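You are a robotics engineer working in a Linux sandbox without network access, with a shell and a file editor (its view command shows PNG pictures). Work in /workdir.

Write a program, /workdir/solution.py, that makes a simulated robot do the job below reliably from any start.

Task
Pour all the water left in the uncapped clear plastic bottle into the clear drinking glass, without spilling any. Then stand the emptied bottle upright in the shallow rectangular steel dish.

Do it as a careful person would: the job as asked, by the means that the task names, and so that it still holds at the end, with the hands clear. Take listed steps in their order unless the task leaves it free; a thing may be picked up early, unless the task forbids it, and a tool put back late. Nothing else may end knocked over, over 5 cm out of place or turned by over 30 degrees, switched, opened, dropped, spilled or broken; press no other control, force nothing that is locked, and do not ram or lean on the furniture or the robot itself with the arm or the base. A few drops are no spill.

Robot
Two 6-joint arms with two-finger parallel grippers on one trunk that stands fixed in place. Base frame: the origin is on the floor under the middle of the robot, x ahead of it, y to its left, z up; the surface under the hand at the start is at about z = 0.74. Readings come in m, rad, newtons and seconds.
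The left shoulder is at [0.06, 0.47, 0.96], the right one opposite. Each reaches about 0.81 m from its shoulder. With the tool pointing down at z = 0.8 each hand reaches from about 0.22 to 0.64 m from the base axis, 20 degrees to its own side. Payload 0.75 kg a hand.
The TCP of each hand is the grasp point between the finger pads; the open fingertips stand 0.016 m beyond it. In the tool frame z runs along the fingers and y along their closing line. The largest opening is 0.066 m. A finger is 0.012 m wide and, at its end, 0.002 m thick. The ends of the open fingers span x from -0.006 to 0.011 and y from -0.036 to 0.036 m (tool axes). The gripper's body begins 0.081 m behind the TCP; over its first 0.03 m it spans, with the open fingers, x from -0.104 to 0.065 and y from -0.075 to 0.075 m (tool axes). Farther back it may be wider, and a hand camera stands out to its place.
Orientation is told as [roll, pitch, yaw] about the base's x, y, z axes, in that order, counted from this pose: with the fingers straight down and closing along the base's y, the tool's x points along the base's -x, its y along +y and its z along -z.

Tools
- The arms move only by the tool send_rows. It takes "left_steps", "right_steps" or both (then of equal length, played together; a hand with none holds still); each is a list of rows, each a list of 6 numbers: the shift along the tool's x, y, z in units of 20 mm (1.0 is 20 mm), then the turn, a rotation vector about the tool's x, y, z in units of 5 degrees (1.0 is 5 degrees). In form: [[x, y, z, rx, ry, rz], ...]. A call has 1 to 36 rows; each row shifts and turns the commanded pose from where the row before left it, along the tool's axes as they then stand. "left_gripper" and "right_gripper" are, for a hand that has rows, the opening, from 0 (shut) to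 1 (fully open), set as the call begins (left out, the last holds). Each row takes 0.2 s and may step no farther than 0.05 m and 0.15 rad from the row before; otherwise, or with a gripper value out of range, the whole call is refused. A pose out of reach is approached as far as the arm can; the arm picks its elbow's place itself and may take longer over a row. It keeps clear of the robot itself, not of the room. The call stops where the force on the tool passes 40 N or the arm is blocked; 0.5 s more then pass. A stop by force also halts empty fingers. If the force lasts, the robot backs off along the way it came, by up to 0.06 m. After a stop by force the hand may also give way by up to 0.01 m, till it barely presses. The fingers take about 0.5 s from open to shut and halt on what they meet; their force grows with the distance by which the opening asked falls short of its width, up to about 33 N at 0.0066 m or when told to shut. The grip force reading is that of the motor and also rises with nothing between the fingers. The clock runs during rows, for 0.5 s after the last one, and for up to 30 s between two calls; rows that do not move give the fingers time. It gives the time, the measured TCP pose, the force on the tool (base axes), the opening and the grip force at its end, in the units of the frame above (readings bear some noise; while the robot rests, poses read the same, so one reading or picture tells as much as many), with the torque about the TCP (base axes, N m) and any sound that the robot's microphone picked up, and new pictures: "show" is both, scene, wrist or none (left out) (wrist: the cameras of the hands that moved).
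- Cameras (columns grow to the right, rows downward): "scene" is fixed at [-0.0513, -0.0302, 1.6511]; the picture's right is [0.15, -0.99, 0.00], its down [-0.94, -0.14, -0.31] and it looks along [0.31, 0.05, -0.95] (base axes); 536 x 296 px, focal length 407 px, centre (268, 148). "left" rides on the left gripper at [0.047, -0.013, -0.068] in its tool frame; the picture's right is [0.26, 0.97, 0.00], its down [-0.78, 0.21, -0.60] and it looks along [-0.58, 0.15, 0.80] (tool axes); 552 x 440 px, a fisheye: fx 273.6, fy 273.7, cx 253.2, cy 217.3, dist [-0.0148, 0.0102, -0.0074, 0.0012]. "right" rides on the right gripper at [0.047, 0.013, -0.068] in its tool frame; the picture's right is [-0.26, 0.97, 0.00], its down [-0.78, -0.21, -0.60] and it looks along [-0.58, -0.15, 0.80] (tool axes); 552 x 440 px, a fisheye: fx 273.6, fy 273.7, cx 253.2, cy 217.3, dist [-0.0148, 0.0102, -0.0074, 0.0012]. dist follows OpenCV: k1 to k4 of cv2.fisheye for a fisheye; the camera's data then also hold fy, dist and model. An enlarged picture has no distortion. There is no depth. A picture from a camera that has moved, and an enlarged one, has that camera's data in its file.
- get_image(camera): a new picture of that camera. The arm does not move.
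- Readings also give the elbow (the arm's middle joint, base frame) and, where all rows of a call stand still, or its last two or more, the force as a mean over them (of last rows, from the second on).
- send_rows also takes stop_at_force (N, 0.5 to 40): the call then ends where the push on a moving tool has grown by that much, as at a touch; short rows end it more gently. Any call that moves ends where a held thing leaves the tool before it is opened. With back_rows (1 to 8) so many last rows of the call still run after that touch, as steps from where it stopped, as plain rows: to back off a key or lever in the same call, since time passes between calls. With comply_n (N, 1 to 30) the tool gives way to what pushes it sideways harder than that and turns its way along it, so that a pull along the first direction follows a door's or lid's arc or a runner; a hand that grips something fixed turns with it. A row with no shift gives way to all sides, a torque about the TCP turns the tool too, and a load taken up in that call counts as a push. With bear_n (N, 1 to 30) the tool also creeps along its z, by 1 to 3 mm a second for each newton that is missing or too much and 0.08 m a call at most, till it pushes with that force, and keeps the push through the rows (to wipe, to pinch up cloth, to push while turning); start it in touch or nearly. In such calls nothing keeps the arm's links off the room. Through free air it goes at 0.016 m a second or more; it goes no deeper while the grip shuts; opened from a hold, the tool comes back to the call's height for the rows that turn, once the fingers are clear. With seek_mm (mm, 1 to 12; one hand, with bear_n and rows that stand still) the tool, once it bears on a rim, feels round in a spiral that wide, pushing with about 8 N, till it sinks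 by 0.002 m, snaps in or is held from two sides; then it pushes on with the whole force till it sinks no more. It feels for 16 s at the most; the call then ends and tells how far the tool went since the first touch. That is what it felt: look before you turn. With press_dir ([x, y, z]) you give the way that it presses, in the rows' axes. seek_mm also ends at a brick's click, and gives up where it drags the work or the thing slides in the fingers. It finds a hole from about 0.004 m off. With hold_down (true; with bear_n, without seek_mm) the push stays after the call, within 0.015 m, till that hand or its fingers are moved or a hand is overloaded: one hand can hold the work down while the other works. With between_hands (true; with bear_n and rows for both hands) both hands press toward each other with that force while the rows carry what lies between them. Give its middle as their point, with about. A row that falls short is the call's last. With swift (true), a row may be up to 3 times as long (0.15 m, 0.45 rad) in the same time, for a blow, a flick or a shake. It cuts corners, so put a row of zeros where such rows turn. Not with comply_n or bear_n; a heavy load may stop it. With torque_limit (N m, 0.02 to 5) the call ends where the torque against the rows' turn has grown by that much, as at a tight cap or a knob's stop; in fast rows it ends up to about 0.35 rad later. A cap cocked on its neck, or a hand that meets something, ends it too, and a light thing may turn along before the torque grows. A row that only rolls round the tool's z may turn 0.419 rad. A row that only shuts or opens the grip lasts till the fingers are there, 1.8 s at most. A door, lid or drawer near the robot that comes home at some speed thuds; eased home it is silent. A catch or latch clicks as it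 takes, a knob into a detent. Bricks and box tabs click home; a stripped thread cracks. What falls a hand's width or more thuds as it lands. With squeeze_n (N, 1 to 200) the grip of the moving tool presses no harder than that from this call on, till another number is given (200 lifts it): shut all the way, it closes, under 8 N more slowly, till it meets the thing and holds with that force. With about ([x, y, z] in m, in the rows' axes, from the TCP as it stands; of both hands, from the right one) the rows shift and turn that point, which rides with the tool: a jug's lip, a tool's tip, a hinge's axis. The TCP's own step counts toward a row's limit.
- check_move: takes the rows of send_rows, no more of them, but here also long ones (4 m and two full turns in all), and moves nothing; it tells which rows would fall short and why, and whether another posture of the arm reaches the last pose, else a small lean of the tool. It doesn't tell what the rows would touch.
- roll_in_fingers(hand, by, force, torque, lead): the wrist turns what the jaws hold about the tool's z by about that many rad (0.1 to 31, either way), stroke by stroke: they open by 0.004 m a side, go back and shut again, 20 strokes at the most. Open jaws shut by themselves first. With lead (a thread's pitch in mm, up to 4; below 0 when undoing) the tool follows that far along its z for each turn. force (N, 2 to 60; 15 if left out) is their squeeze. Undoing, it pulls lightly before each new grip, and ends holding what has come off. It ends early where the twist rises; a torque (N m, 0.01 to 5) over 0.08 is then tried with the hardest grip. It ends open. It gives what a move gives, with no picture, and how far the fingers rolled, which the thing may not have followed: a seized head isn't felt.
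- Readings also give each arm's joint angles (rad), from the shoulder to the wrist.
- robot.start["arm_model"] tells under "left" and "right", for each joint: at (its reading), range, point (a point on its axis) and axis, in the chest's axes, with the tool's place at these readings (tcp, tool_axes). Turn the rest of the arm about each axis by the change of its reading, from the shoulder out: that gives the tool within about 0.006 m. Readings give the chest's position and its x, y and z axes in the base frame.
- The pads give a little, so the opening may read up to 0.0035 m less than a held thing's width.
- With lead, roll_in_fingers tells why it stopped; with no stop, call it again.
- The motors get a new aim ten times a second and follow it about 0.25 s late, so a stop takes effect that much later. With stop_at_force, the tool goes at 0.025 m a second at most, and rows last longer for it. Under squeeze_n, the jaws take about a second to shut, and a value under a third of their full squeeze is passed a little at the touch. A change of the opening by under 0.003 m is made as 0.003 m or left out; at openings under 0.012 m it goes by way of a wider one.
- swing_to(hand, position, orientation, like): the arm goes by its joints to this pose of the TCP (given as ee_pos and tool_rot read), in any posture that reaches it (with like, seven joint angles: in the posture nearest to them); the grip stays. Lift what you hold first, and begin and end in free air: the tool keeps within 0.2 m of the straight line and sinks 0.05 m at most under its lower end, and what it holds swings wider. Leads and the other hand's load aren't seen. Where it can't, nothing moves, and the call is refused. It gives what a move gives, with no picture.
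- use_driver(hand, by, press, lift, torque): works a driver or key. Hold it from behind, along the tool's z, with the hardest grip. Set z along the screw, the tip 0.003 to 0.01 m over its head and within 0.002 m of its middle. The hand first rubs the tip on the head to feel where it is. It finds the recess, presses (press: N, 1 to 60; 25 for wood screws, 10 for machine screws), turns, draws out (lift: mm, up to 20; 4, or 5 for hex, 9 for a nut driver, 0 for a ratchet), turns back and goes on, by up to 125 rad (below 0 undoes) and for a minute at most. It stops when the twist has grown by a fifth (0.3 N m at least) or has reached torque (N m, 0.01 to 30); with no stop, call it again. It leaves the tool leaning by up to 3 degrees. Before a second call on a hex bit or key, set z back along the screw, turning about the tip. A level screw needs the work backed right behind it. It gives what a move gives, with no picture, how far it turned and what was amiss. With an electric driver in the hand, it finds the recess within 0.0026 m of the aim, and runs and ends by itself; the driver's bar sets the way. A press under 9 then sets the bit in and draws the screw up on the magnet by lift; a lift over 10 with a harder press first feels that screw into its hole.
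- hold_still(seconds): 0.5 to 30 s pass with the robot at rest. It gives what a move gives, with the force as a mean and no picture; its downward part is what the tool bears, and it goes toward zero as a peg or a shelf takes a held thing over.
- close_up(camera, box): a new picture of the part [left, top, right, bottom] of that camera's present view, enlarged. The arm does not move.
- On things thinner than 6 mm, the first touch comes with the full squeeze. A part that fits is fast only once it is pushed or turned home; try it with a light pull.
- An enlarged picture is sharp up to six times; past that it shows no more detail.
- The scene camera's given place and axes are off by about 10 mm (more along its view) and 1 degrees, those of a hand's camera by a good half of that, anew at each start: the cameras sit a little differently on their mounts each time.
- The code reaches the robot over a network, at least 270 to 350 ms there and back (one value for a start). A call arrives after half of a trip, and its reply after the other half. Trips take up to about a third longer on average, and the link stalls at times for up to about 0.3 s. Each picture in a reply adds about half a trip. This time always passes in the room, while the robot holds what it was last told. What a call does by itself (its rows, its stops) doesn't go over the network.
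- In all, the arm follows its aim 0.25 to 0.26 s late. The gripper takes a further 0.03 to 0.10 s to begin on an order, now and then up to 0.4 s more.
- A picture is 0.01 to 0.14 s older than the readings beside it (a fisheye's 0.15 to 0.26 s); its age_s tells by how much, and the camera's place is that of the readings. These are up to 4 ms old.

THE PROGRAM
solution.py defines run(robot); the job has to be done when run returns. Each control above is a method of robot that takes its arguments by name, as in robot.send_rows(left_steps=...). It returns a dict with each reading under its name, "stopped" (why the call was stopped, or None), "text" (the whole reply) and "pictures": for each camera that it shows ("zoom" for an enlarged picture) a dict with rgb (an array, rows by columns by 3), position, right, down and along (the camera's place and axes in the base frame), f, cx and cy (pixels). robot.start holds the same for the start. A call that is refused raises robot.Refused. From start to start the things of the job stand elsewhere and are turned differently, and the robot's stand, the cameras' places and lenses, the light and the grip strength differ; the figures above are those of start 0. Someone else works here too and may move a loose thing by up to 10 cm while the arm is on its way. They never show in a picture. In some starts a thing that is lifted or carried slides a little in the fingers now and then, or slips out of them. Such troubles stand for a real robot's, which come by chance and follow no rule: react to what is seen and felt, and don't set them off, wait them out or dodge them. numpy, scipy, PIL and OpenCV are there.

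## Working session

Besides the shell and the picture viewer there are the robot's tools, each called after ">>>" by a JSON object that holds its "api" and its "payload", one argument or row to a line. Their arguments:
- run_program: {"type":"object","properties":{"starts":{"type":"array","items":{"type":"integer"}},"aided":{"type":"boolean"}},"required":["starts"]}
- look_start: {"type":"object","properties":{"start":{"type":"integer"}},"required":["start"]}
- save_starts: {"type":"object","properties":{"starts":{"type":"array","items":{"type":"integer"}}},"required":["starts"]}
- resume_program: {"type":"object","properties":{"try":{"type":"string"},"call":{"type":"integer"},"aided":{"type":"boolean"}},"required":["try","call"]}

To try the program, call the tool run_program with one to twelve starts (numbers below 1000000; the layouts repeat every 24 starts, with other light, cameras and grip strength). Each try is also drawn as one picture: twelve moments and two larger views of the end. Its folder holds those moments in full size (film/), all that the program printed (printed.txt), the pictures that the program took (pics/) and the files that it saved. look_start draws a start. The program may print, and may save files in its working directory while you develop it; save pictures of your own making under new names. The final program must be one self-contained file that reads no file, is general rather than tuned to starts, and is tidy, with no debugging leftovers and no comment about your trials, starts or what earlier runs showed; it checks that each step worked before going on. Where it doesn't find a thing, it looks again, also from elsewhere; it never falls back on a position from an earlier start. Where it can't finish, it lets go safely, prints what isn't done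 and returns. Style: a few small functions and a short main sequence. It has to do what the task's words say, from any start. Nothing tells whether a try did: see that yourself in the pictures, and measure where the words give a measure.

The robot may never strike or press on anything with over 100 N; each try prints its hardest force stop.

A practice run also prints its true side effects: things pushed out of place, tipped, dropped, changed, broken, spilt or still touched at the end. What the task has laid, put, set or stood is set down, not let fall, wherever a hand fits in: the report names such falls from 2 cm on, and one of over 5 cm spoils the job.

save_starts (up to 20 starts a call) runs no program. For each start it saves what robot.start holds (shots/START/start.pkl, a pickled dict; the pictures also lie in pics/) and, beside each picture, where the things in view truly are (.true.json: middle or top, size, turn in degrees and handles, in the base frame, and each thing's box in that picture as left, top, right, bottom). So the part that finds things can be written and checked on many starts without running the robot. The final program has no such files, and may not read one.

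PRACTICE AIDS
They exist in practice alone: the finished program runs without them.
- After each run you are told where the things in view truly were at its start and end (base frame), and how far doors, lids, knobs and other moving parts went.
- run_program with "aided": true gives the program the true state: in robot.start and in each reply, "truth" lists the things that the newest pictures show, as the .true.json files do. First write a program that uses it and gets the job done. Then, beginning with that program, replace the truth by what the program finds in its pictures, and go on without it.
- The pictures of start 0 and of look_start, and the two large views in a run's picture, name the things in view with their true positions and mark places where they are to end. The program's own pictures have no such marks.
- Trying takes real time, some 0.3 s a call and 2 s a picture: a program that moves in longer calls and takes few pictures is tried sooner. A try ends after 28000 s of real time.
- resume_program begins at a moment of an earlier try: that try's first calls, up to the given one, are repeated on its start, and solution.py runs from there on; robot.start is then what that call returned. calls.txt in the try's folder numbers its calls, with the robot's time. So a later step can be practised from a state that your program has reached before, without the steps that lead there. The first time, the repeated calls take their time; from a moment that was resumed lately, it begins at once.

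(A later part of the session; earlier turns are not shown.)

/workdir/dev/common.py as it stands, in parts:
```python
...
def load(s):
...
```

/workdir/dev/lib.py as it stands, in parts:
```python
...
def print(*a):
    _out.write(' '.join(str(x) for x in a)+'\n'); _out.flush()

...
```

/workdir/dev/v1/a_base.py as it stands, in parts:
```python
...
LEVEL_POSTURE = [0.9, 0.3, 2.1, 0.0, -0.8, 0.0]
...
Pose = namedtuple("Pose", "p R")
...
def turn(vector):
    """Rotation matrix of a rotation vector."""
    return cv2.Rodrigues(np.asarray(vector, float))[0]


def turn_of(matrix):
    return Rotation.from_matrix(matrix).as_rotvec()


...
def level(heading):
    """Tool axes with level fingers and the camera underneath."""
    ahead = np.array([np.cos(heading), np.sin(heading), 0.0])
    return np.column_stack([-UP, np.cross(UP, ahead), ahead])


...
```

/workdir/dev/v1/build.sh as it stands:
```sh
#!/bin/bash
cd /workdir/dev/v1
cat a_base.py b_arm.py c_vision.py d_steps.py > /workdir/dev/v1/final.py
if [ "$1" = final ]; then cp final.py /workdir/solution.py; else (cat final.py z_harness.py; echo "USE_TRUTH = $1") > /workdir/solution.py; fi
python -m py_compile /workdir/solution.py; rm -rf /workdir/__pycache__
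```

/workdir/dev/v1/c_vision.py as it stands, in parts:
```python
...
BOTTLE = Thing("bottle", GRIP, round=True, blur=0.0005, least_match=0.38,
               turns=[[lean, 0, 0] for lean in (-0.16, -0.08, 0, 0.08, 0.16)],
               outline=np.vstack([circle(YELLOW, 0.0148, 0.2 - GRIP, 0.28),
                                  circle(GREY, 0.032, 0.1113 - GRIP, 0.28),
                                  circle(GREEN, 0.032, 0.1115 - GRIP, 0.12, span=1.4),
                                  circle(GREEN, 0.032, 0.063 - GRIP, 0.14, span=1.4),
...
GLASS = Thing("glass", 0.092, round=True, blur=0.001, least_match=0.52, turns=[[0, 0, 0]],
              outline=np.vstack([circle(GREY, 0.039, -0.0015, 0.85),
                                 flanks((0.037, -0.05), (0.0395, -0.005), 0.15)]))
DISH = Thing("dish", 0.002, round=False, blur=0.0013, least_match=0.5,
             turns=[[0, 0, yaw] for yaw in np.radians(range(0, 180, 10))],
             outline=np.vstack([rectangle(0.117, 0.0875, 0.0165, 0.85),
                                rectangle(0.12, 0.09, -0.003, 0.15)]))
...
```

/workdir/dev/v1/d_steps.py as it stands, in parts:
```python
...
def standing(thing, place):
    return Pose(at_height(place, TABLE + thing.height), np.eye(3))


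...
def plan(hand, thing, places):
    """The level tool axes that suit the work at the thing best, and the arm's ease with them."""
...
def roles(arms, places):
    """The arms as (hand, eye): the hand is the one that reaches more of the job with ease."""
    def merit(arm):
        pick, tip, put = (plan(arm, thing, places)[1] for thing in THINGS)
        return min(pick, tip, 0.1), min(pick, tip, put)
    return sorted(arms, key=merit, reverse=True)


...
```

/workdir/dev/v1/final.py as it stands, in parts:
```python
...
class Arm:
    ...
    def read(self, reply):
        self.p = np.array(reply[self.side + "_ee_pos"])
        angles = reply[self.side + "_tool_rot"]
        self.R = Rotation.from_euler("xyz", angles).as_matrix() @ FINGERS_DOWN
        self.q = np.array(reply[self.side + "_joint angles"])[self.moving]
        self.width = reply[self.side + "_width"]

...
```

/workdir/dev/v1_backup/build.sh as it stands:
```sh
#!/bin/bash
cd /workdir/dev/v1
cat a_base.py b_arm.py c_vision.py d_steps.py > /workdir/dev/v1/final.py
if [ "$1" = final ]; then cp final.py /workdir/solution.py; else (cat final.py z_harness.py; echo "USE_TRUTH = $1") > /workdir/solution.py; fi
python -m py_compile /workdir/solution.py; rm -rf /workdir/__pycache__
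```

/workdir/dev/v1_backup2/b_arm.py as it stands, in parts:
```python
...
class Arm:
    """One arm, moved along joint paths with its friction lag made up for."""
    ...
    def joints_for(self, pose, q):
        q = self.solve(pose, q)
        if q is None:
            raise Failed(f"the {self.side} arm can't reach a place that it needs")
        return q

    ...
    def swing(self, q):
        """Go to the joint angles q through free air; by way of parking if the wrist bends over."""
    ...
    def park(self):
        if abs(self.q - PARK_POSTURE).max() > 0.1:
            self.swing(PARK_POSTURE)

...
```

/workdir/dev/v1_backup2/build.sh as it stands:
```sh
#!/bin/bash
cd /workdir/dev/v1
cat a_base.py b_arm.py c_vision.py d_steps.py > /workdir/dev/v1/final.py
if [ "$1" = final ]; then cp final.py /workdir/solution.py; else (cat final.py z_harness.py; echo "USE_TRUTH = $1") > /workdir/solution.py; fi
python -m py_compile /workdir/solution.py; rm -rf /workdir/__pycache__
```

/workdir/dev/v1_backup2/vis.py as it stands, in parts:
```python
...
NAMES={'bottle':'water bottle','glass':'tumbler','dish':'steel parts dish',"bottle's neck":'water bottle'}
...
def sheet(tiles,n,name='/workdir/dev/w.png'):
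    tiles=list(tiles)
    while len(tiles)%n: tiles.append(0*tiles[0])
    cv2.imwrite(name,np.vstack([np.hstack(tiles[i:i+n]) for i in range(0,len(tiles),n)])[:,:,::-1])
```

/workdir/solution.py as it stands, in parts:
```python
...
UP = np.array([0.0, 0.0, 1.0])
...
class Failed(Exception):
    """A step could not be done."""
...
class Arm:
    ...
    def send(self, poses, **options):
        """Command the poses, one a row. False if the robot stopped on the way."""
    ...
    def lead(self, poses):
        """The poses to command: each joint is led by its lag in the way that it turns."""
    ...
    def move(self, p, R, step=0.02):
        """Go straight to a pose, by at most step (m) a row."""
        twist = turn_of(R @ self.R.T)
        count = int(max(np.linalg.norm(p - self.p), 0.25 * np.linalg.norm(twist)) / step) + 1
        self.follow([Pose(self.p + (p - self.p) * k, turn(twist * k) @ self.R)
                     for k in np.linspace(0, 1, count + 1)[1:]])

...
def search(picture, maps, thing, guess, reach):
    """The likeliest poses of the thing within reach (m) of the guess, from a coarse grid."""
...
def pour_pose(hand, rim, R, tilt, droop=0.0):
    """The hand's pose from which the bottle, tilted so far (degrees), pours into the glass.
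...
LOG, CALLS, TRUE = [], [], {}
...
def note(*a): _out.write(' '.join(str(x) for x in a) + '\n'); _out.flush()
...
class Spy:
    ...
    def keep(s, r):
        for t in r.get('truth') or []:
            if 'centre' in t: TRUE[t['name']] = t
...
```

View /workdir/dev/w.png

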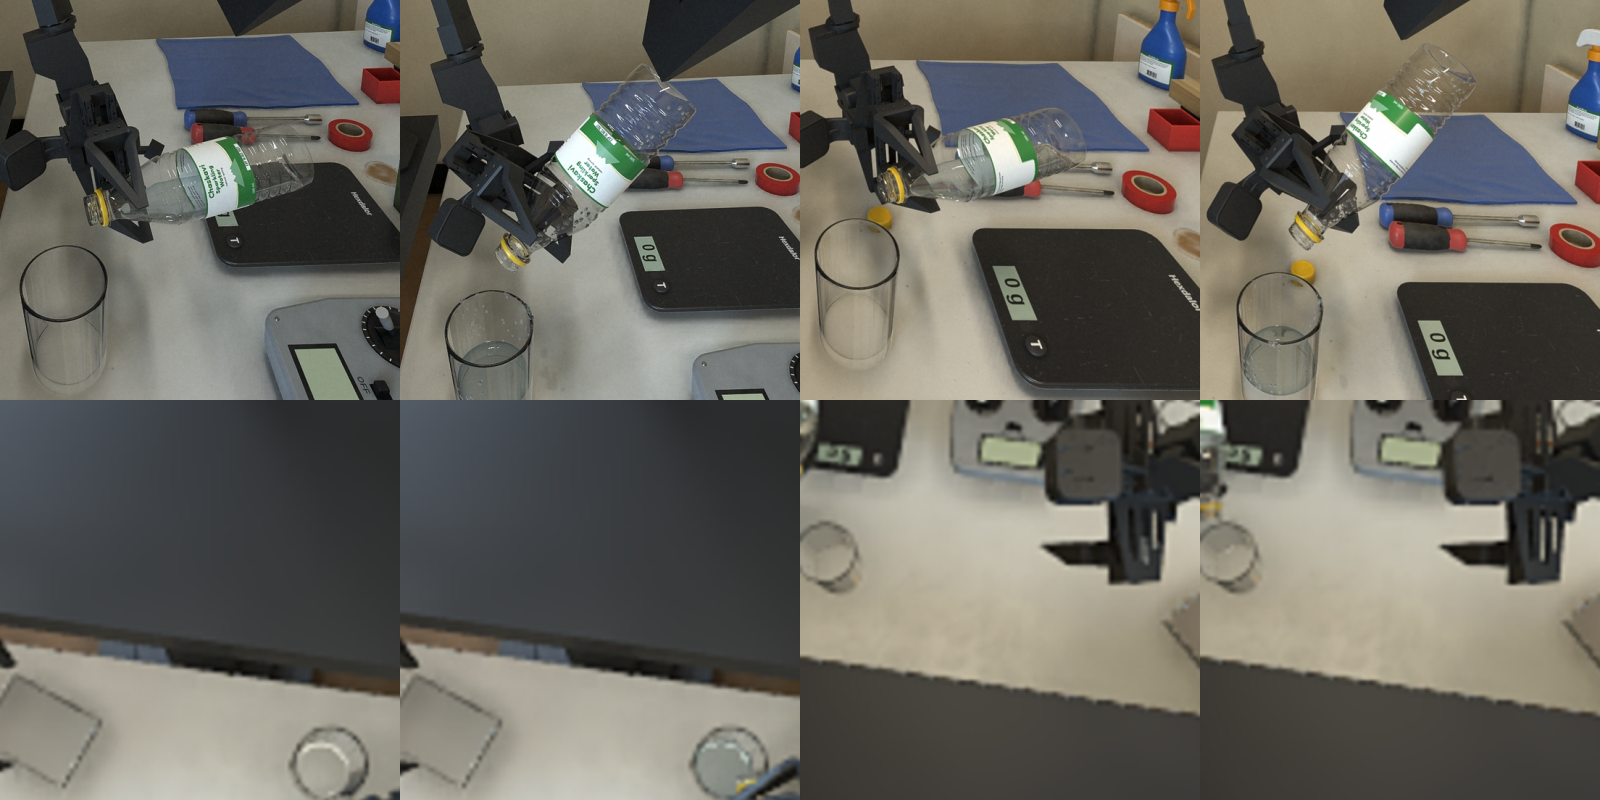

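```bash
cd /workdir; grep -h "stopped" runs/003_start19/printed.txt runs/005_start0/printed.txt runs/005_start12/printed.txt runs/006_start6/out.txt runs/007_start0/out.txt | cut -c1-230 | head -8; cd dev/v1; ./build.sh False; cat >> /workdir/solution.py <<'E'

_tip = tip
def tip(hand, rim, R, droop, goal, rate):
    if goal: return _tip(hand, rim, R, droop, goal, rate)
    out = -hand.inward * R[:, 1]
    for tilt, shift in ((134, 0 * UP), (110, 0 * UP), (88, 0 * UP), (88, -0.02 * out + 0.015 * R[:, 2]), (134, -0.02 * out + 0.015 * R[:, 2])):
        _tip(hand, rim + shift, R, droop, tilt, 4)
        note('TEST', tilt, shift)
        g0 = TRUE['tumbler']
        for down in (0.01, 0.02, 0.03, 0.04, 0.05):
            pose = pour_pose(hand, rim + shift - down * UP, R, tilt, droop)
            hand.send(list(hand.lead([pose])))
            r = hand.robot.r.get_image(camera='scene'); hand.robot.keep(r)
            b, g = TRUE['water bottle'], TRUE['tumbler']
            mz = b['centre'][2] + 0.107 * np.cos(np.radians(b['tilt'])) - 0.832
            note('TEST   ', down, 'mouth', round(mz, 3), b['tilt'], 'err', (hand.p - pose.p).round(3), g['centre'], g['tilt'], r[hand.side + '_ft_force'])
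            if np.linalg.norm(np.subtract(g['centre'], g0['centre'])) > 0.0015 or hand.p[2] - pose.p[2] > 0.012: break
        hand.move(*pour_pose(hand, rim + shift, R, tilt, droop))
    _tip(hand, rim, R, droop, goal, rate)
    raise Failed('test over')
E
```

```text
taken dict_keys(['stopped', 'text', 'taken', 'truth', 'pictures'])
{'stopped': None, 'text': 'left hand would fall short: row 2 (row 2: joint 2 at its end (1 is at the shoulder); short by 0.169 m and 0.0 rad; no clear posture reaches the last pose from here)', 'left hand would fall short': 'row 2
l lift     t=28.7 p=[0.2339 0.0642 0.9599] err=[ -0.   0. -15.] w=0.0205 stop=stopped in row 5 (left hand): the held thing left the tool; the commanded pose is now the measured one ([0.232, 0.073, 0.847], 0, 0.74) [0.38, 0.137] [0
l lift     t=26.9 p=[0.4053 0.0958 0.9554] err=[ -1.   0. -20.] w=0.0213 stop=stopped in row 5 (left hand): the held thing left the tool; the commanded pose is now the measured one ([0.414, 0.106, 0.848], 4, 0.739) [0.276, 0.354] 
l lift     t=115.9 p=[ 0.302  -0.06    0.9383] err=[  0.   1. -27.] w=0.0253 stop=stopped in row 3 (left hand): the held thing left the tool; the commanded pose is now the measured one ([0.285, -0.079, 0.847], 0, 0.74) [0.249, 0.0
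l lift     t=102.0 p=[0.2329 0.0677 0.9514] err=[ -0.   1. -13.] w=0.0218 stop=stopped in row 2 (left hand): the held thing left the tool; the commanded pose is now the measured one ([0.222, 0.071, 0.847], 2, 0.739) [0.38, 0.137] 
```

>>> {"api": "run_program", "payload": {
  "starts": [20,1003],
  "aided": true
}}

```text
start 20: the program ran to its end; ended at 179 s after 103 calls; force stops 0; side effects: water bottle tipped; water bottle is still touched; picture: runs/014_start20/film.png
truly, at the start (base frame, m): water bottle middle [0.291, 0.116, 0.846], turned -154.0 degrees; tumbler middle [0.247, 0.224, 0.786], turned 100.0 degrees; steel parts dish top [0.365, -0.207, 0.742], turned -180.0 degrees; steel parts dish middle [0.365, -0.207, 0.75], turned -180.0 degrees; cell checker middle [0.53, -0.11, 0.749], turned -90.0 degrees; elevator stick middle [0.582, 0.053, 0.81], turned to 0.0 degrees (shut 0.0, open 26.0); aileron gimbal middle [0.582, 0.053, 0.777], turned to 0.0 degrees (shut 0.0, open 26.0); radio transmitter middle [0.584, 0.1, 0.768], turned -90.0 degrees; checker lead middle [0.599, -0.15, 0.743]; rudder gimbal middle [0.582, 0.147, 0.777], turned to 0.0 degrees (shut 0.0, open 26.0); checker plug middle [0.629, -0.206, 0.745], turned 175.0 degrees; three-cell battery pack middle [0.528, -0.346, 0.754], turned -76.0 degrees; kitchen scale tare button middle [0.479, 0.285, 0.759], slid to -0.0 (shut 0.0, open 0.002)
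truly, at the end (base frame, m): water bottle middle [0.337, 0.223, 0.952], turned -40.0 degrees; tumbler middle [0.247, 0.224, 0.786], turned 100.0 degrees; steel parts dish top [0.365, -0.207, 0.742], turned -180.0 degrees; kitchen scale tare button middle [0.479, 0.285, 0.759], slid to -0.0 (shut 0.0, open 0.002); lid middle [0.35, 0.45, 0.746], turned -90.0 degrees; transmitter power switch middle [0.542, 0.105, 0.79], slid to 0.0 (shut 0.0, open 0.01); throttle stick middle [0.568, 0.147, 0.806], turned to -26.0 degrees (shut -26.0, open 26.0); radio transmitter middle [0.584, 0.1, 0.768], turned -90.0 degrees; rudder gimbal middle [0.582, 0.147, 0.777], turned to 0.0 degrees (shut 0.0, open 26.0); kitchen scale middle [0.565, 0.34, 0.749], turned -90.0 degrees; elevator stick middle [0.582, 0.053, 0.81], turned to 0.0 degrees (shut 0.0, open 26.0); aileron gimbal middle [0.582, 0.053, 0.777], turned to 0.0 degrees (shut 0.0, open 26.0); steel box latch middle [0.695, 0.23, 0.817], turned to -0.0 degrees (shut 0.0, open 110.0); cross screwdriver middle [0.575, 0.505, 0.755], turned -2.0 degrees; cell checker middle [0.53, -0.11, 0.749], turned -90.0 degrees
truly, parts that move: elevator stick turns from 0 (shut) to 26 (open) degrees: 0 at the start, 0 to 0 on the way, 0 at the end; aileron gimbal turns from 0 (shut) to 26 (open) degrees: 0 at the start, 0 to 0 on the way, 0 at the end; rudder gimbal turns from 0 (shut) to 26 (open) degrees: 0 at the start, 0 to 0 on the way, 0 at the end; kitchen scale tare button slides from 0 (shut) to 2 (open) mm: -0 at the start, -0 to -0 on the way, -0 at the end; steel box latch turns from 0 (shut) to 110 (open) degrees: -0 at the start, -0 to -0 on the way, -0 at the end; throttle stick turns from -26 (shut) to 26 (open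) degrees: -26 at the start, -26 to -26 on the way, -26 at the end; transmitter power switch slides from 0 (shut) to 10 (open) mm: 0 at the start, 0 to 0 on the way, 0 at the end; left case latch turns from 0 (shut) to 146 (open) degrees: 146 at the start, 146 to 146 on the way, 146 at the end
                                                                                                 ~^^^^^^^^^^^^^^^^^^^^^^^^^
KeyError: 'left_ft_force'

start 1003: the program ran to its end; ended at 180 s after 108 calls; force stops 0; side effects: water bottle tipped; water bottle is still touched; picture: runs/014_start1003/film.png
truly, at the start (base frame, m): water bottle middle [0.432, -0.005, 0.846], turned -64.0 degrees; tumbler middle [0.392, 0.144, 0.786], turned 124.0 degrees; steel parts dish top [0.426, -0.25, 0.742], turned 172.0 degrees; steel parts dish middle [0.426, -0.25, 0.75], turned 172.0 degrees; kitchen scale tare button middle [0.529, 0.285, 0.759], slid to -0.0 (shut 0.0, open 0.002); cell checker middle [0.58, -0.11, 0.749], turned -90.0 degrees; elevator stick middle [0.632, 0.053, 0.81], turned to 0.0 degrees (shut 0.0, open 26.0)
truly, at the end (base frame, m): water bottle middle [0.471, 0.098, 0.963], turned -173.0 degrees; tumbler middle [0.392, 0.144, 0.786], turned 124.0 degrees; steel parts dish top [0.426, -0.25, 0.742], turned 172.0 degrees; transmitter power switch middle [0.592, 0.105, 0.79], slid to 0.0 (shut 0.0, open 0.01); throttle stick middle [0.618, 0.147, 0.806], turned to -26.0 degrees (shut -26.0, open 26.0); radio transmitter middle [0.634, 0.1, 0.768], turned -90.0 degrees; elevator stick middle [0.632, 0.053, 0.81], turned to 0.0 degrees (shut 0.0, open 26.0); kitchen scale tare button middle [0.529, 0.285, 0.759],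 slid to -0.0 (shut 0.0, open 0.002); rudder gimbal middle [0.632, 0.147, 0.777], turned to 0.0 degrees (shut 0.0, open 26.0); aileron gimbal middle [0.632, 0.053, 0.777], turned to 0.0 degrees (shut 0.0, open 26.0); cell checker middle [0.58, -0.11, 0.749], turned -90.0 degrees; kitchen scale middle [0.615, 0.34, 0.749], turned -90.0 degrees; checker step key middle [0.562, -0.138, 0.759], slid to -0.0 (shut 0.0, open 0.002); steel box latch middle [0.745, 0.23, 0.817], turned to -0.0 degrees (shut 0.0, open 110.0); lid middle [0.4, 0.45, 0.746], turned -90.0 degrees; servo middle [0.75, 0.015, 0.759], turned -90.0 degrees
truly, parts that move: kitchen scale tare button slides from 0 (shut) to 2 (open) mm: -0 at the start, -0 to -0 on the way, -0 at the end; elevator stick turns from 0 (shut) to 26 (open) degrees: 0 at the start, 0 to 0 on the way, 0 at the end; rudder gimbal turns from 0 (shut) to 26 (open) degrees: 0 at the start, 0 to 0 on the way, 0 at the end; aileron gimbal turns from 0 (shut) to 26 (open) degrees: 0 at the start, 0 to 0 on the way, 0 at the end; left case latch turns from 0 (shut) to 146 (open) degrees: 146 at the start, 146 to 146 on the way, 146 at the end; steel box latch turns from 0 (shut) to 110 (open) degrees: -0 at the start, -0 to -0 on the way, -0 at the end; transmitter power switch slides from 0 (shut) to 10 (open) mm: 0 at the start, 0 to 0 on the way, 0 at the end; checker step key slides from 0 (shut) to 2 (open) mm: -0 at the start, -0 to -0 on the way, -0 at the end
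                                                                                                ~^^^^^^^^^^^^^^^^^^^^^^^^^
KeyError: 'right_ft_force'
```

```bash
cd /workdir; grep -h "TEST\|stopped" runs/014_start*/out.txt | cut -c1-150
```

```text
TEST 134 [0. 0. 0.]
    note('TEST   ', down, 'mouth', round(mz, 3), b['tilt'], 'err', (hand.p - pose.p).round(3), g['centre'], g['tilt'], r[hand.side + '_ft_force'])
TEST 134 [0. 0. 0.]
    note('TEST   ', down, 'mouth', round(mz, 3), b['tilt'], 'err', (hand.p - pose.p).round(3), g['centre'], g['tilt'], r[hand.side + '_ft_force'])
```

```bash
cd /workdir; sed -i "s/, r\[hand.side + '_ft_force'\])/)/; s/r = hand.robot.r.get_image(camera='scene'); hand.robot.keep(r)/r = hand.robot.r.get_image(camera='left' if hand.side == 'right' else 'right'); hand.robot.keep(r)/" solution.py; tail -14 solution.py | cut -c1-170
```

```text
        _tip(hand, rim + shift, R, droop, tilt, 4)
        note('TEST', tilt, shift)
        g0 = TRUE['tumbler']
        for down in (0.01, 0.02, 0.03, 0.04, 0.05):
            pose = pour_pose(hand, rim + shift - down * UP, R, tilt, droop)
            hand.send(list(hand.lead([pose])))
            r = hand.robot.r.get_image(camera='left' if hand.side == 'right' else 'right'); hand.robot.keep(r)
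            b, g = TRUE['water bottle'], TRUE['tumbler']
            mz = b['centre'][2] + 0.107 * np.cos(np.radians(b['tilt'])) - 0.832
            note('TEST   ', down, 'mouth', round(mz, 3), b['tilt'], 'err', (hand.p - pose.p).round(3), g['centre'], g['tilt'])
            if np.linalg.norm(np.subtract(g['centre'], g0['centre'])) > 0.0015 or hand.p[2] - pose.p[2] > 0.012: break
        hand.move(*pour_pose(hand, rim + shift, R, tilt, droop))
    _tip(hand, rim, R, droop, goal, rate)
    raise Failed('test over')
```

>>> {"api": "run_program", "payload": {
  "starts": [20,1003],
  "aided": true
}}

```text
start 20: the program ran to its end; ended at 272 s after 170 calls; force stops 0; side effects: none; picture: runs/015_start20/film.png
truly, at the start (base frame, m): water bottle middle [0.291, 0.116, 0.846], turned -154.0 degrees; tumbler middle [0.247, 0.224, 0.786], turned 100.0 degrees; steel parts dish top [0.365, -0.207, 0.742], turned -180.0 degrees; steel parts dish middle [0.365, -0.207, 0.75], turned -180.0 degrees; cell checker middle [0.53, -0.11, 0.749], turned -90.0 degrees; elevator stick middle [0.582, 0.053, 0.81], turned to 0.0 degrees (shut 0.0, open 26.0); aileron gimbal middle [0.582, 0.053, 0.777], turned to 0.0 degrees (shut 0.0, open 26.0); radio transmitter middle [0.584, 0.1, 0.768], turned -90.0 degrees; checker lead middle [0.599, -0.15, 0.743]; rudder gimbal middle [0.582, 0.147, 0.777], turned to 0.0 degrees (shut 0.0, open 26.0); checker plug middle [0.629, -0.206, 0.745], turned 175.0 degrees; three-cell battery pack middle [0.528, -0.346, 0.754], turned -76.0 degrees; kitchen scale tare button middle [0.479, 0.285, 0.759], slid to -0.0 (shut 0.0, open 0.002)
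truly, at the end (base frame, m): water bottle middle [0.284, 0.121, 0.846], turned -154.0 degrees; tumbler middle [0.247, 0.223, 0.786], turned 100.0 degrees; steel parts dish top [0.365, -0.207, 0.742], turned -180.0 degrees; kitchen scale tare button middle [0.479, 0.285, 0.759], slid to -0.0 (shut 0.0, open 0.002); elevator stick middle [0.582, 0.053, 0.81], turned to 0.0 degrees (shut 0.0, open 26.0); rudder gimbal middle [0.582, 0.147, 0.777], turned to 0.0 degrees (shut 0.0, open 26.0); radio transmitter middle [0.584, 0.1, 0.768], turned -90.0 degrees; aileron gimbal middle [0.582, 0.053, 0.777], turned to 0.0 degrees (shut 0.0, open 26.0)
truly, parts that move: elevator stick turns from 0 (shut) to 26 (open) degrees: 0 at the start, 0 to 0 on the way, 0 at the end; aileron gimbal turns from 0 (shut) to 26 (open) degrees: 0 at the start, 0 to 0 on the way, 0 at the end; rudder gimbal turns from 0 (shut) to 26 (open) degrees: 0 at the start, 0 to 0 on the way, 0 at the end; kitchen scale tare button slides from 0 (shut) to 2 (open) mm: -0 at the start, -0 to -0 on the way, -0 at the end; steel box latch turns from 0 (shut) to 110 (open) degrees: -0 at the start, -0 to -0 on the way, -0 at the end; throttle stick turns from -26 (shut) to 26 (open) degrees: -26 at the start, -26 to -26 on the way, -26 at the end; transmitter power switch slides from 0 (shut) to 10 (open) mm: 0 at the start, 0 to 0 on the way, 0 at the end; left case latch turns from 0 (shut) to 146 (open) degrees: 146 at the start, 146 to 146 on the way, 146 at the end
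Not done: pouring the water into the glass and standing the bottle in the dish, because test over.

start 1003: the program ran to its end; ended at 282 s after 187 calls; force stops 0; side effects: none; picture: runs/015_start1003/film.png
truly, at the start (base frame, m): water bottle middle [0.432, -0.005, 0.846], turned -64.0 degrees; tumbler middle [0.392, 0.144, 0.786], turned 124.0 degrees; steel parts dish top [0.426, -0.25, 0.742], turned 172.0 degrees; steel parts dish middle [0.426, -0.25, 0.75], turned 172.0 degrees; kitchen scale tare button middle [0.529, 0.285, 0.759], slid to -0.0 (shut 0.0, open 0.002); cell checker middle [0.58, -0.11, 0.749], turned -90.0 degrees; elevator stick middle [0.632, 0.053, 0.81], turned to 0.0 degrees (shut 0.0, open 26.0)
truly, at the end (base frame, m): water bottle middle [0.425, 0.003, 0.846], turned -63.0 degrees; tumbler middle [0.394, 0.148, 0.786], turned 124.0 degrees; steel parts dish top [0.426, -0.25, 0.742], turned 172.0 degrees; elevator stick middle [0.632, 0.053, 0.81], turned to 0.0 degrees (shut 0.0, open 26.0); checker step key middle [0.562, -0.138, 0.759], slid to -0.0 (shut 0.0, open 0.002); cell checker middle [0.58, -0.11, 0.749], turned -90.0 degrees; steel parts dish middle [0.426, -0.25, 0.75], turned 172.0 degrees; aileron gimbal middle [0.632, 0.053, 0.777], turned to 0.0 degrees (shut 0.0, open 26.0); throttle stick middle [0.618, 0.147, 0.806], turned to -26.0 degrees (shut -26.0, open 26.0); radio transmitter middle [0.634, 0.1, 0.768], turned -90.0 degrees; rudder gimbal middle [0.632, 0.147, 0.777], turned to 0.0 degrees (shut 0.0, open 26.0); checker lead middle [0.649, -0.15, 0.743]
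truly, parts that move: kitchen scale tare button slides from 0 (shut) to 2 (open) mm: -0 at the start, -0 to -0 on the way, -0 at the end; elevator stick turns from 0 (shut) to 26 (open) degrees: 0 at the start, 0 to 0 on the way, 0 at the end; rudder gimbal turns from 0 (shut) to 26 (open) degrees: 0 at the start, 0 to 0 on the way, 0 at the end; left case latch turns from 0 (shut) to 146 (open) degrees: 146 at the start, 146 to 146 on the way, 146 at the end; steel box latch turns from 0 (shut) to 110 (open) degrees: -0 at the start, -0 to -0 on the way, -0 at the end; aileron gimbal turns from 0 (shut) to 26 (open) degrees: 0 at the start, 0 to 0 on the way, 0 at the end; transmitter power switch slides from 0 (shut) to 10 (open) mm: 0 at the start, 0 to 0 on the way, 0 at the end; checker step key slides from 0 (shut) to 2 (open) mm: -0 at the start, -0 to -0 on the way, -0 at the end
Not done: pouring the water into the glass and standing the bottle in the dish, because test over.
```

```bash
cd /workdir; grep -h "TEST\|stopped" runs/015_start*/out.txt | cut -c1-150
```

```text
TEST 134 [0. 0. 0.]
TEST    0.01 mouth 0.054 137 err [-0.    -0.    -0.001] [0.392, 0.144, 0.786] 0
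TEST    0.02 mouth 0.044 137 err [-0.    -0.001 -0.001] [0.392, 0.144, 0.786] 0
TEST    0.03 mouth 0.034 137 err [ 0. -0.  0.] [0.392, 0.144, 0.786] 0
TEST    0.04 mouth 0.024 137 err [-0.    -0.001 -0.   ] [0.392, 0.144, 0.786] 0
TEST    0.05 mouth 0.014 137 err [-0.    -0.001 -0.   ] [0.392, 0.144, 0.786] 0
TEST 110 [0. 0. 0.]
TEST    0.01 mouth 0.055 113 err [ 0.    -0.001 -0.   ] [0.392, 0.144, 0.786] 0
TEST    0.02 mouth 0.045 113 err [ 0.    -0.001  0.   ] [0.392, 0.144, 0.786] 0
TEST    0.03 mouth 0.035 113 err [ 0.001 -0.001  0.   ] [0.392, 0.144, 0.786] 0
TEST    0.04 mouth 0.024 113 err [ 0.001 -0.001 -0.   ] [0.392, 0.144, 0.786] 0
TEST    0.05 mouth 0.014 113 err [ 0.001 -0.001 -0.   ] [0.392, 0.144, 0.786] 0
TEST 88 [0. 0. 0.]
TEST    0.01 mouth 0.066 91 err [ 0.    -0.001 -0.   ] [0.392, 0.144, 0.786] 0
TEST    0.02 mouth 0.056 91 err [ 0.001 -0.001 -0.   ] [0.392, 0.144, 0.786] 0
TEST    0.03 mouth 0.046 91 err [ 0.002 -0.002 -0.   ] [0.392, 0.144, 0.786] 0
TEST    0.04 mouth 0.035 91 err [ 0.002 -0.002 -0.001] [0.392, 0.144, 0.786] 0
TEST    0.05 mouth 0.026 91 err [ 0.001 -0.    -0.   ] [0.392, 0.144, 0.786] 0
TEST 88 [-0.01   0.023  0.   ]
TEST    0.01 mouth 0.065 91 err [ 0.    -0.001 -0.001] [0.392, 0.144, 0.786] 0
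TEST    0.02 mouth 0.056 91 err [-0.001  0.    -0.001] [0.392, 0.144, 0.786] 0
TEST    0.03 mouth 0.044 91 err [-0.001 -0.    -0.002] [0.392, 0.144, 0.786] 0
TEST    0.04 mouth 0.045 90 err [0.    0.001 0.007] [0.393, 0.145, 0.786] 0
TEST    0.05 mouth 0.045 90 err [0.001 0.003 0.018] [0.394, 0.148, 0.786] 0
TEST 134 [-0.01   0.023  0.   ]
TEST    0.01 mouth 0.053 137 err [-0.001 -0.001 -0.002] [0.394, 0.148, 0.786] 0
TEST    0.02 mouth 0.043 137 err [-0.002  0.001 -0.002] [0.394, 0.148, 0.786] 0
TEST    0.03 mouth 0.034 137 err [-0.002 -0.001 -0.001] [0.394, 0.148, 0.786] 0
TEST    0.04 mouth 0.024 137 err [ 0.002 -0.002 -0.001] [0.394, 0.148, 0.786] 0
TEST    0.05 mouth 0.014 137 err [ 0.    -0.    -0.001] [0.394, 0.148, 0.786] 0
TEST 134 [0. 0. 0.]
TEST    0.01 mouth 0.04 134 err [-0.002  0.001  0.   ] [0.247, 0.224, 0.786] 0
TEST    0.02 mouth 0.029 134 err [-0.002  0.    -0.   ] [0.247, 0.224, 0.786] 0
TEST    0.03 mouth 0.018 134 err [-0.001  0.    -0.   ] [0.247, 0.224, 0.786] 0
TEST    0.04 mouth 0.008 134 err [-0.002  0.001 -0.   ] [0.247, 0.224, 0.786] 0
TEST    0.05 mouth -0.002 134 err [-0.001  0.    -0.001] [0.247, 0.224, 0.786] 0
TEST 110 [0. 0. 0.]
TEST    0.01 mouth 0.042 110 err [-0.001  0.001 -0.001] [0.247, 0.224, 0.786] 0
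TEST    0.02 mouth 0.031 110 err [-0.001  0.001 -0.001] [0.247, 0.224, 0.786] 0
TEST    0.03 mouth 0.022 110 err [-0.001  0.001 -0.   ] [0.247, 0.224, 0.786] 0
TEST    0.04 mouth 0.011 110 err [-0.001  0.001  0.   ] [0.247, 0.224, 0.786] 0
TEST    0.05 mouth 0.007 108 err [-0.     0.001  0.003] [0.247, 0.224, 0.786] 0
TEST 88 [0. 0. 0.]
TEST    0.01 mouth 0.056 86 err [-0.002  0.    -0.001] [0.247, 0.224, 0.786] 0
TEST    0.02 mouth 0.046 86 err [-0.002  0.    -0.001] [0.247, 0.224, 0.786] 0
TEST    0.03 mouth 0.035 86 err [-0.001  0.    -0.001] [0.247, 0.224, 0.786] 0
TEST    0.04 mouth 0.025 86 err [-0.001  0.    -0.001] [0.247, 0.224, 0.786] 0
TEST    0.05 mouth 0.016 86 err [-0.001  0.    -0.   ] [0.247, 0.224, 0.786] 0
TEST 88 [-0.021 -0.013  0.   ]
TEST    0.01 mouth 0.056 86 err [-0.  0. -0.] [0.247, 0.224, 0.786] 0
TEST    0.02 mouth 0.049 86 err [-0.001  0.     0.003] [0.247, 0.223, 0.786] 0
TEST    0.03 mouth 0.051 85 err [0.001 0.    0.014] [0.247, 0.223, 0.786] 0
TEST 134 [-0.021 -0.013  0.   ]
TEST    0.01 mouth 0.052 134 err [ 0.001 -0.     0.013] [0.247, 0.223, 0.786] 0
```

```bash
cd /workdir; grep -n -A14 "TEST    0.03 mouth 0.051" runs/015_start20/out.txt | cut -c1-170; cat > dev/v1/t21.py <<'E'
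from vis import *
L=pickle.load(open('/workdir/runs/015_start20/log.pkl','rb'))
M=[l for l in L if 'tip_out/measure' in l['where']]
import glob
fs=sorted(glob.glob('/workdir/runs/015_start20/pics/*right.png')); print(len(fs),fs[-3:])
tiles=[cv2.imread(f)[::-1,::-1,::-1].copy() for f in (fs[5],fs[-2],fs[-1])]
sheet(tiles,3)
E
cd dev/v1; python t21.py
```

```text
126:TEST    0.03 mouth 0.051 85 err [0.001 0.    0.014] [0.247, 0.223, 0.786] 0
127- 226.6 l pour/tip_out/tip                       [0.276 0.201 0.893] w 0.0381  [0.355, 0.212, 0.894] 87 0.845 
128- 228.0 l pour/tip_out/tip/tip                   [0.275 0.201 0.889] w 0.0381  [0.354, 0.212, 0.89] 87 0.84 
129- 231.6 l pour/tip_out/tip/tip                   [0.258 0.202 0.911] w 0.0381  [0.319, 0.213, 0.959] 133 0.854 
130-TEST 134 [-0.021 -0.013  0.   ]
131- 232.7 l pour/tip_out/tip                       [0.258 0.202 0.91 ] w 0.0381  [0.318, 0.214, 0.959] 134 0.853 ["left hand out of reach, approached as far as the arm c
132-TEST    0.01 mouth 0.052 134 err [ 0.001 -0.     0.013] [0.247, 0.223, 0.786] 0
133- 234.5 l pour/tip_out/tip                       [0.256 0.202 0.912] w 0.0381  [0.318, 0.214, 0.96] 132 0.856 
134-         err [ 0. -0.  5.] lag [-0.031  0.019]
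135- 236.1 l pour/tip_out/tip/tip                   [0.278 0.215 0.913] w 0.0381  [0.338, 0.228, 0.962] 133 0.857 
136- 237.4 l pour/tip_out/tip/tip                   [0.278 0.216 0.909] w 0.0381  [0.339, 0.228, 0.957] 132 0.853 
137- 245.5 l pour/tip_out/tip/tip                   [0.273 0.219 1.105] w 0.0381  [0.285, 0.228, 1.048] 3 0.94 
138- 246.8 l pour/tip_out/tip/tip                   [0.277 0.216 1.087] w 0.0381  [0.285, 0.226, 1.029] 3 0.921 
139- 249.3 r give_up/park/swing                     [ 0.538 -0.423  1.205] w 0.066  [0.284, 0.226, 1.029] 3 0.921 
140- 251.6 l give_up/put_back                       [0.278 0.1   1.085] w 0.0381  [0.285, 0.113, 1.028] 4 0.919 
20 ['/workdir/runs/015_start20/pics/173_right.png', '/workdir/runs/015_start20/pics/175_right.png', '/workdir/runs/015_start20/pics/180_right.png']
```

View /workdir/dev/w.png

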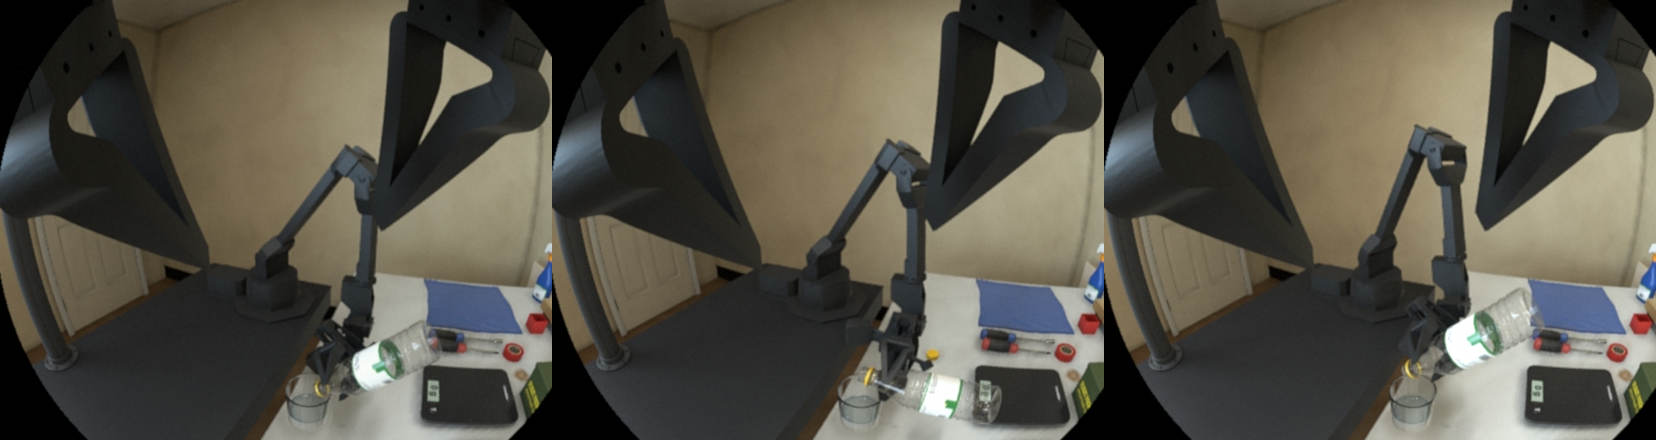

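```bash
cd /workdir; grep -H "out of reach" runs/01[1-5]*/out.txt | sed 's/runs.//; s/.out.txt//' | cut -c1-330 | head; cd dev/v1; cat plan2.py; ls ../ ; sed -n 1,12p ../common.py
```

```text
015_start20: 232.7 l pour/tip_out/tip                       [0.258 0.202 0.91 ] w 0.0381  [0.318, 0.214, 0.959] 134 0.853 ["left hand out of reach, approached as far as the arm can: row 1 (row 1: the arm would meet the robot's body; short by 0.014 m and 0.035 rad)"]
from vis import *
exec(open('d_steps.py').read())
np.set_printoptions(precision=2,suppress=True,linewidth=220)
class Rb:
    class Refused(Exception): pass
for s in range(24):
    d,th=load(s); r=Rb(); r.start=d; L,Rt=Arm(r,'left'),Arm(r,'right')
    pl={t.name:np.array(th[NAMES[t.name]]['centre']) for t in (BOTTLE,GLASS,DISH)}
    h,e=roles([L,Rt],pl)
    if s==0: print(L.forward(PARK_POSTURE)[0],Rt.forward(PARK_POSTURE)[0].p)
    R=plan(h,BOTTLE,pl)[0]; q1=h.solve(behind(at_height(pl['bottle'],CARRY),R,0.13),LEVEL_POSTURE)
    zmin=min(h.forward(PARK_POSTURE+(q1-PARK_POSTURE)*k)[0].p[2] for k in np.linspace(0,1,15))
    e.width=0; out=[]
    for n,z in (('bottle',0.85),('glass',0.9),('dish',0.84)):
        qs=[]; e.swing=lambda q:qs.append(q); list(watch(e,at_height(pl[n],z))); P=e.forward(qs[0])[0]
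        zm=min(e.forward(PARK_POSTURE+(qs[0]-PARK_POSTURE)*k)[0].p[2] for k in np.linspace(0,1,15))
        out.append(f"{len(qs)} dip{np.degrees(-np.arcsin(P.R[2,2])):.0f} {P.p} {zm-P.p[2]:.2f}")
    print(s,h.side,np.array([plan(a,t,pl)[1] for a in (L,Rt) for t in (BOTTLE,GLASS,DISH)]),round(zmin,3),*out)
common.py
e1.py
e2.py
e3.py
e4.py
fr.py
kin.py
lib.py
look1.py
m0.png
m12.png
m24.png
prof.py
rel.py
sheet.py
v1
v1_backup
v1_backup2
w.png
import pickle, json, numpy as np, glob, os
def load(s):
    d=pickle.load(open(f'/workdir/shots/{s}/start.pkl','rb'))
    th={}
    for c in ['scene','left','right']:
        for t in json.load(open(f'/workdir/shots/{s}/pics/000_{c}.true.json'))['things']:
            k=t['name']+('_top' if 'top' in t else '')
            th.setdefault(k,t)
    return d,th
```

```bash
cd /workdir/dev/v1; (cat a_base.py b_arm.py; cat <<'E'
import re
def run(robot):
    h = Arm(robot, 'left'); r = Arm(robot, 'right'); h.park(); r.park()
    h.swing(h.joints_for(Pose(np.array([0.36, 0.15, 1.05]), level(-1.3)), LEVEL_POSTURE))
    for heading in (-60, -90, -115):
        R0 = level(np.radians(heading)); out = R0[:, 1]
        for tilt in (90, 110, 125, 145):
            R = turn(np.cross(out, UP) * np.radians(tilt)) @ R0; res = []
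            for z in (0.86, 0.88, 0.90, 0.92):
                poses = [Pose(np.array([0.36, 0.15, 1.0]), R)] + [Pose(np.array([x, 0.15, z]), R) for x in np.arange(0.36, 0.19, -0.005)][:35]
                rows, last = [], h.sent
                for P in poses:
                    rows.append(np.r_[last.R.T @ (P.p - last.p) / 0.02, turn_of(last.R.T @ P.R) / np.radians(5)].tolist()); last = P
                t = robot.check_move(left_steps=rows)['text']
                m = re.search(r'row (\d+): ([^;]*)', t)
                if m:
                    P = poses[int(m.group(1)) - 1]; g = P.p + P.R @ [-0.1, 0, -0.1]
                    res.append(f"x{P.p[0]:.3f} h({g[0]:.3f},{g[2]:.3f}) {m.group(2)[-6:]}")
                else: res.append('ok')
            print(heading, tilt, ' | '.join(res))
E
) > /workdir/solution.py
```

```text
(no output)
```

>>> {"api": "run_program", "payload": {
  "starts": [20],
  "aided": true
}}

```text
start 20: the program ran to its end; ended at 25 s after 51 calls; force stops 0; side effects: none; picture: runs/016_start20/film.png
truly, at the start (base frame, m): water bottle middle [0.291, 0.116, 0.846], turned -154.0 degrees; tumbler middle [0.247, 0.224, 0.786], turned 100.0 degrees; steel parts dish top [0.365, -0.207, 0.742], turned -180.0 degrees; steel parts dish middle [0.365, -0.207, 0.75], turned -180.0 degrees; cell checker middle [0.53, -0.11, 0.749], turned -90.0 degrees; elevator stick middle [0.582, 0.053, 0.81], turned to 0.0 degrees (shut 0.0, open 26.0); aileron gimbal middle [0.582, 0.053, 0.777], turned to 0.0 degrees (shut 0.0, open 26.0); radio transmitter middle [0.584, 0.1, 0.768], turned -90.0 degrees; checker lead middle [0.599, -0.15, 0.743]; rudder gimbal middle [0.582, 0.147, 0.777], turned to 0.0 degrees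 (shut 0.0, open 26.0); checker plug middle [0.629, -0.206, 0.745], turned 175.0 degrees; three-cell battery pack middle [0.528, -0.346, 0.754], turned -76.0 degrees; kitchen scale tare button middle [0.479, 0.285, 0.759], slid to -0.0 (shut 0.0, open 0.002)
truly, at the end (base frame, m): water bottle middle [0.291, 0.116, 0.846], turned -154.0 degrees; tumbler middle [0.247, 0.224, 0.786], turned 100.0 degrees; steel parts dish top [0.365, -0.207, 0.742], turned -180.0 degrees; kitchen scale tare button middle [0.479, 0.285, 0.759], slid to -0.0 (shut 0.0, open 0.002); elevator stick middle [0.582, 0.053, 0.81], turned to 0.0 degrees (shut 0.0, open 26.0); rudder gimbal middle [0.582, 0.147, 0.777], turned to 0.0 degrees (shut 0.0, open 26.0); radio transmitter middle [0.584, 0.1, 0.768], turned -90.0 degrees; aileron gimbal middle [0.582, 0.053, 0.777], turned to 0.0 degrees (shut 0.0, open 26.0); kitchen scale middle [0.565, 0.34, 0.749], turned -90.0 degrees; steel box latch middle [0.695, 0.23, 0.817], turned to -0.0 degrees (shut 0.0, open 110.0); lid middle [0.35, 0.45, 0.746], turned -90.0 degrees; cell checker middle [0.53, -0.11, 0.749], turned -90.0 degrees; three-cell battery pack middle [0.528, -0.346, 0.754], turned -76.0 degrees
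truly, parts that move: elevator stick turns from 0 (shut) to 26 (open) degrees: 0 at the start, 0 to 0 on the way, 0 at the end; aileron gimbal turns from 0 (shut) to 26 (open) degrees: 0 at the start, 0 to 0 on the way, 0 at the end; rudder gimbal turns from 0 (shut) to 26 (open) degrees: 0 at the start, 0 to 0 on the way, 0 at the end; kitchen scale tare button slides from 0 (shut) to 2 (open) mm: -0 at the start, -0 to -0 on the way, -0 at the end; steel box latch turns from 0 (shut) to 110 (open) degrees: -0 at the start, -0 to -0 on the way, -0 at the end
-60 90 x0.320 h(0.183,0.860) s body | x0.245 h(0.108,0.880) s body | x0.240 h(0.103,0.900) s body | ok
-60 110 x0.330 h(0.199,0.826) s body | x0.320 h(0.189,0.846) s body | x0.225 h(0.094,0.866) s body | ok
-60 125 x0.320 h(0.199,0.803) s body | x0.320 h(0.199,0.823) s body | x0.310 h(0.189,0.843) s body | ok
-60 145 x0.300 h(0.200,0.778) s body | x0.300 h(0.200,0.798) s body | x0.300 h(0.200,0.818) s body | x0.295 h(0.195,0.838) s body
-90 90 x0.275 h(0.175,0.860) s body | x0.200 h(0.100,0.880) s body | x0.200 h(0.100,0.900) s body | ok
-90 110 x0.285 h(0.191,0.826) s body | x0.275 h(0.181,0.846) s body | ok | ok
-90 125 x0.275 h(0.193,0.803) s body | x0.275 h(0.193,0.823) s body | x0.265 h(0.183,0.843) s body | ok
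-90 145 x0.255 h(0.198,0.778) s body | x0.255 h(0.198,0.798) s body | x0.255 h(0.198,0.818) s body | x0.250 h(0.193,0.838) s body
-115 90 x0.215 h(0.167,0.860) s body | ok | ok | ok
-115 110 x0.225 h(0.182,0.826) s body | x0.220 h(0.177,0.846) s body | ok | ok
-115 125 x0.220 h(0.188,0.803) s body | x0.215 h(0.183,0.823) s body | x0.205 h(0.173,0.843) s body | ok
-115 145 x0.200 h(0.190,0.778) s body | x0.200 h(0.190,0.798) s body | x0.200 h(0.190,0.818) s body | x0.195 h(0.185,0.838) s body
```

```bash
cd /workdir/dev/v1; ./build.sh False; cat > plan3.py <<'E'
from vis import *
exec(open('d_steps.py').read())
class Rb:
    class Refused(Exception): pass
for s in range(24):
    d,th=load(s); r=Rb(); r.start=d; L,Rt=Arm(r,'left'),Arm(r,'right')
    pl={t.name:np.array(th[NAMES[t.name]]['centre']) for t in (BOTTLE,GLASS,DISH)}
    h,e=roles([L,Rt],pl); R,ease=plan(h,GLASS,pl)
    P=pour_pose(h,standing(GLASS,pl['glass']).p,R,120,5); g=P.p+P.R@[-.1,0,-.1]
    if g[0]<0.27: print(s,h.side,pl['glass'][:2],'heading',np.degrees(np.arctan2(R[1,2],R[0,2])).round(),'ease',round(ease,2),'housing',g)
E
python plan3.py
```

```text
4 left [0.326 0.22 ] heading -73.0 ease 0.36 housing [0.264 0.306 0.856]
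6 left [0.249 0.08 ] heading -104.0 ease 0.4 housing [0.24  0.185 0.856]
12 left [0.276 0.354] heading -78.0 ease 0.11 housing [0.222 0.445 0.856]
13 left [0.265 0.296] heading -80.0 ease 0.18 housing [0.214 0.389 0.856]
14 left [0.228 0.185] heading -99.0 ease 0.28 housing [0.211 0.289 0.856]
18 left [0.317 0.312] heading -72.0 ease 0.28 housing [0.253 0.396 0.856]
20 left [0.247 0.224] heading -93.0 ease 0.29 housing [0.218 0.326 0.856]
22 left [0.291 0.174] heading -82.0 ease 0.37 housing [0.243 0.268 0.856]
```

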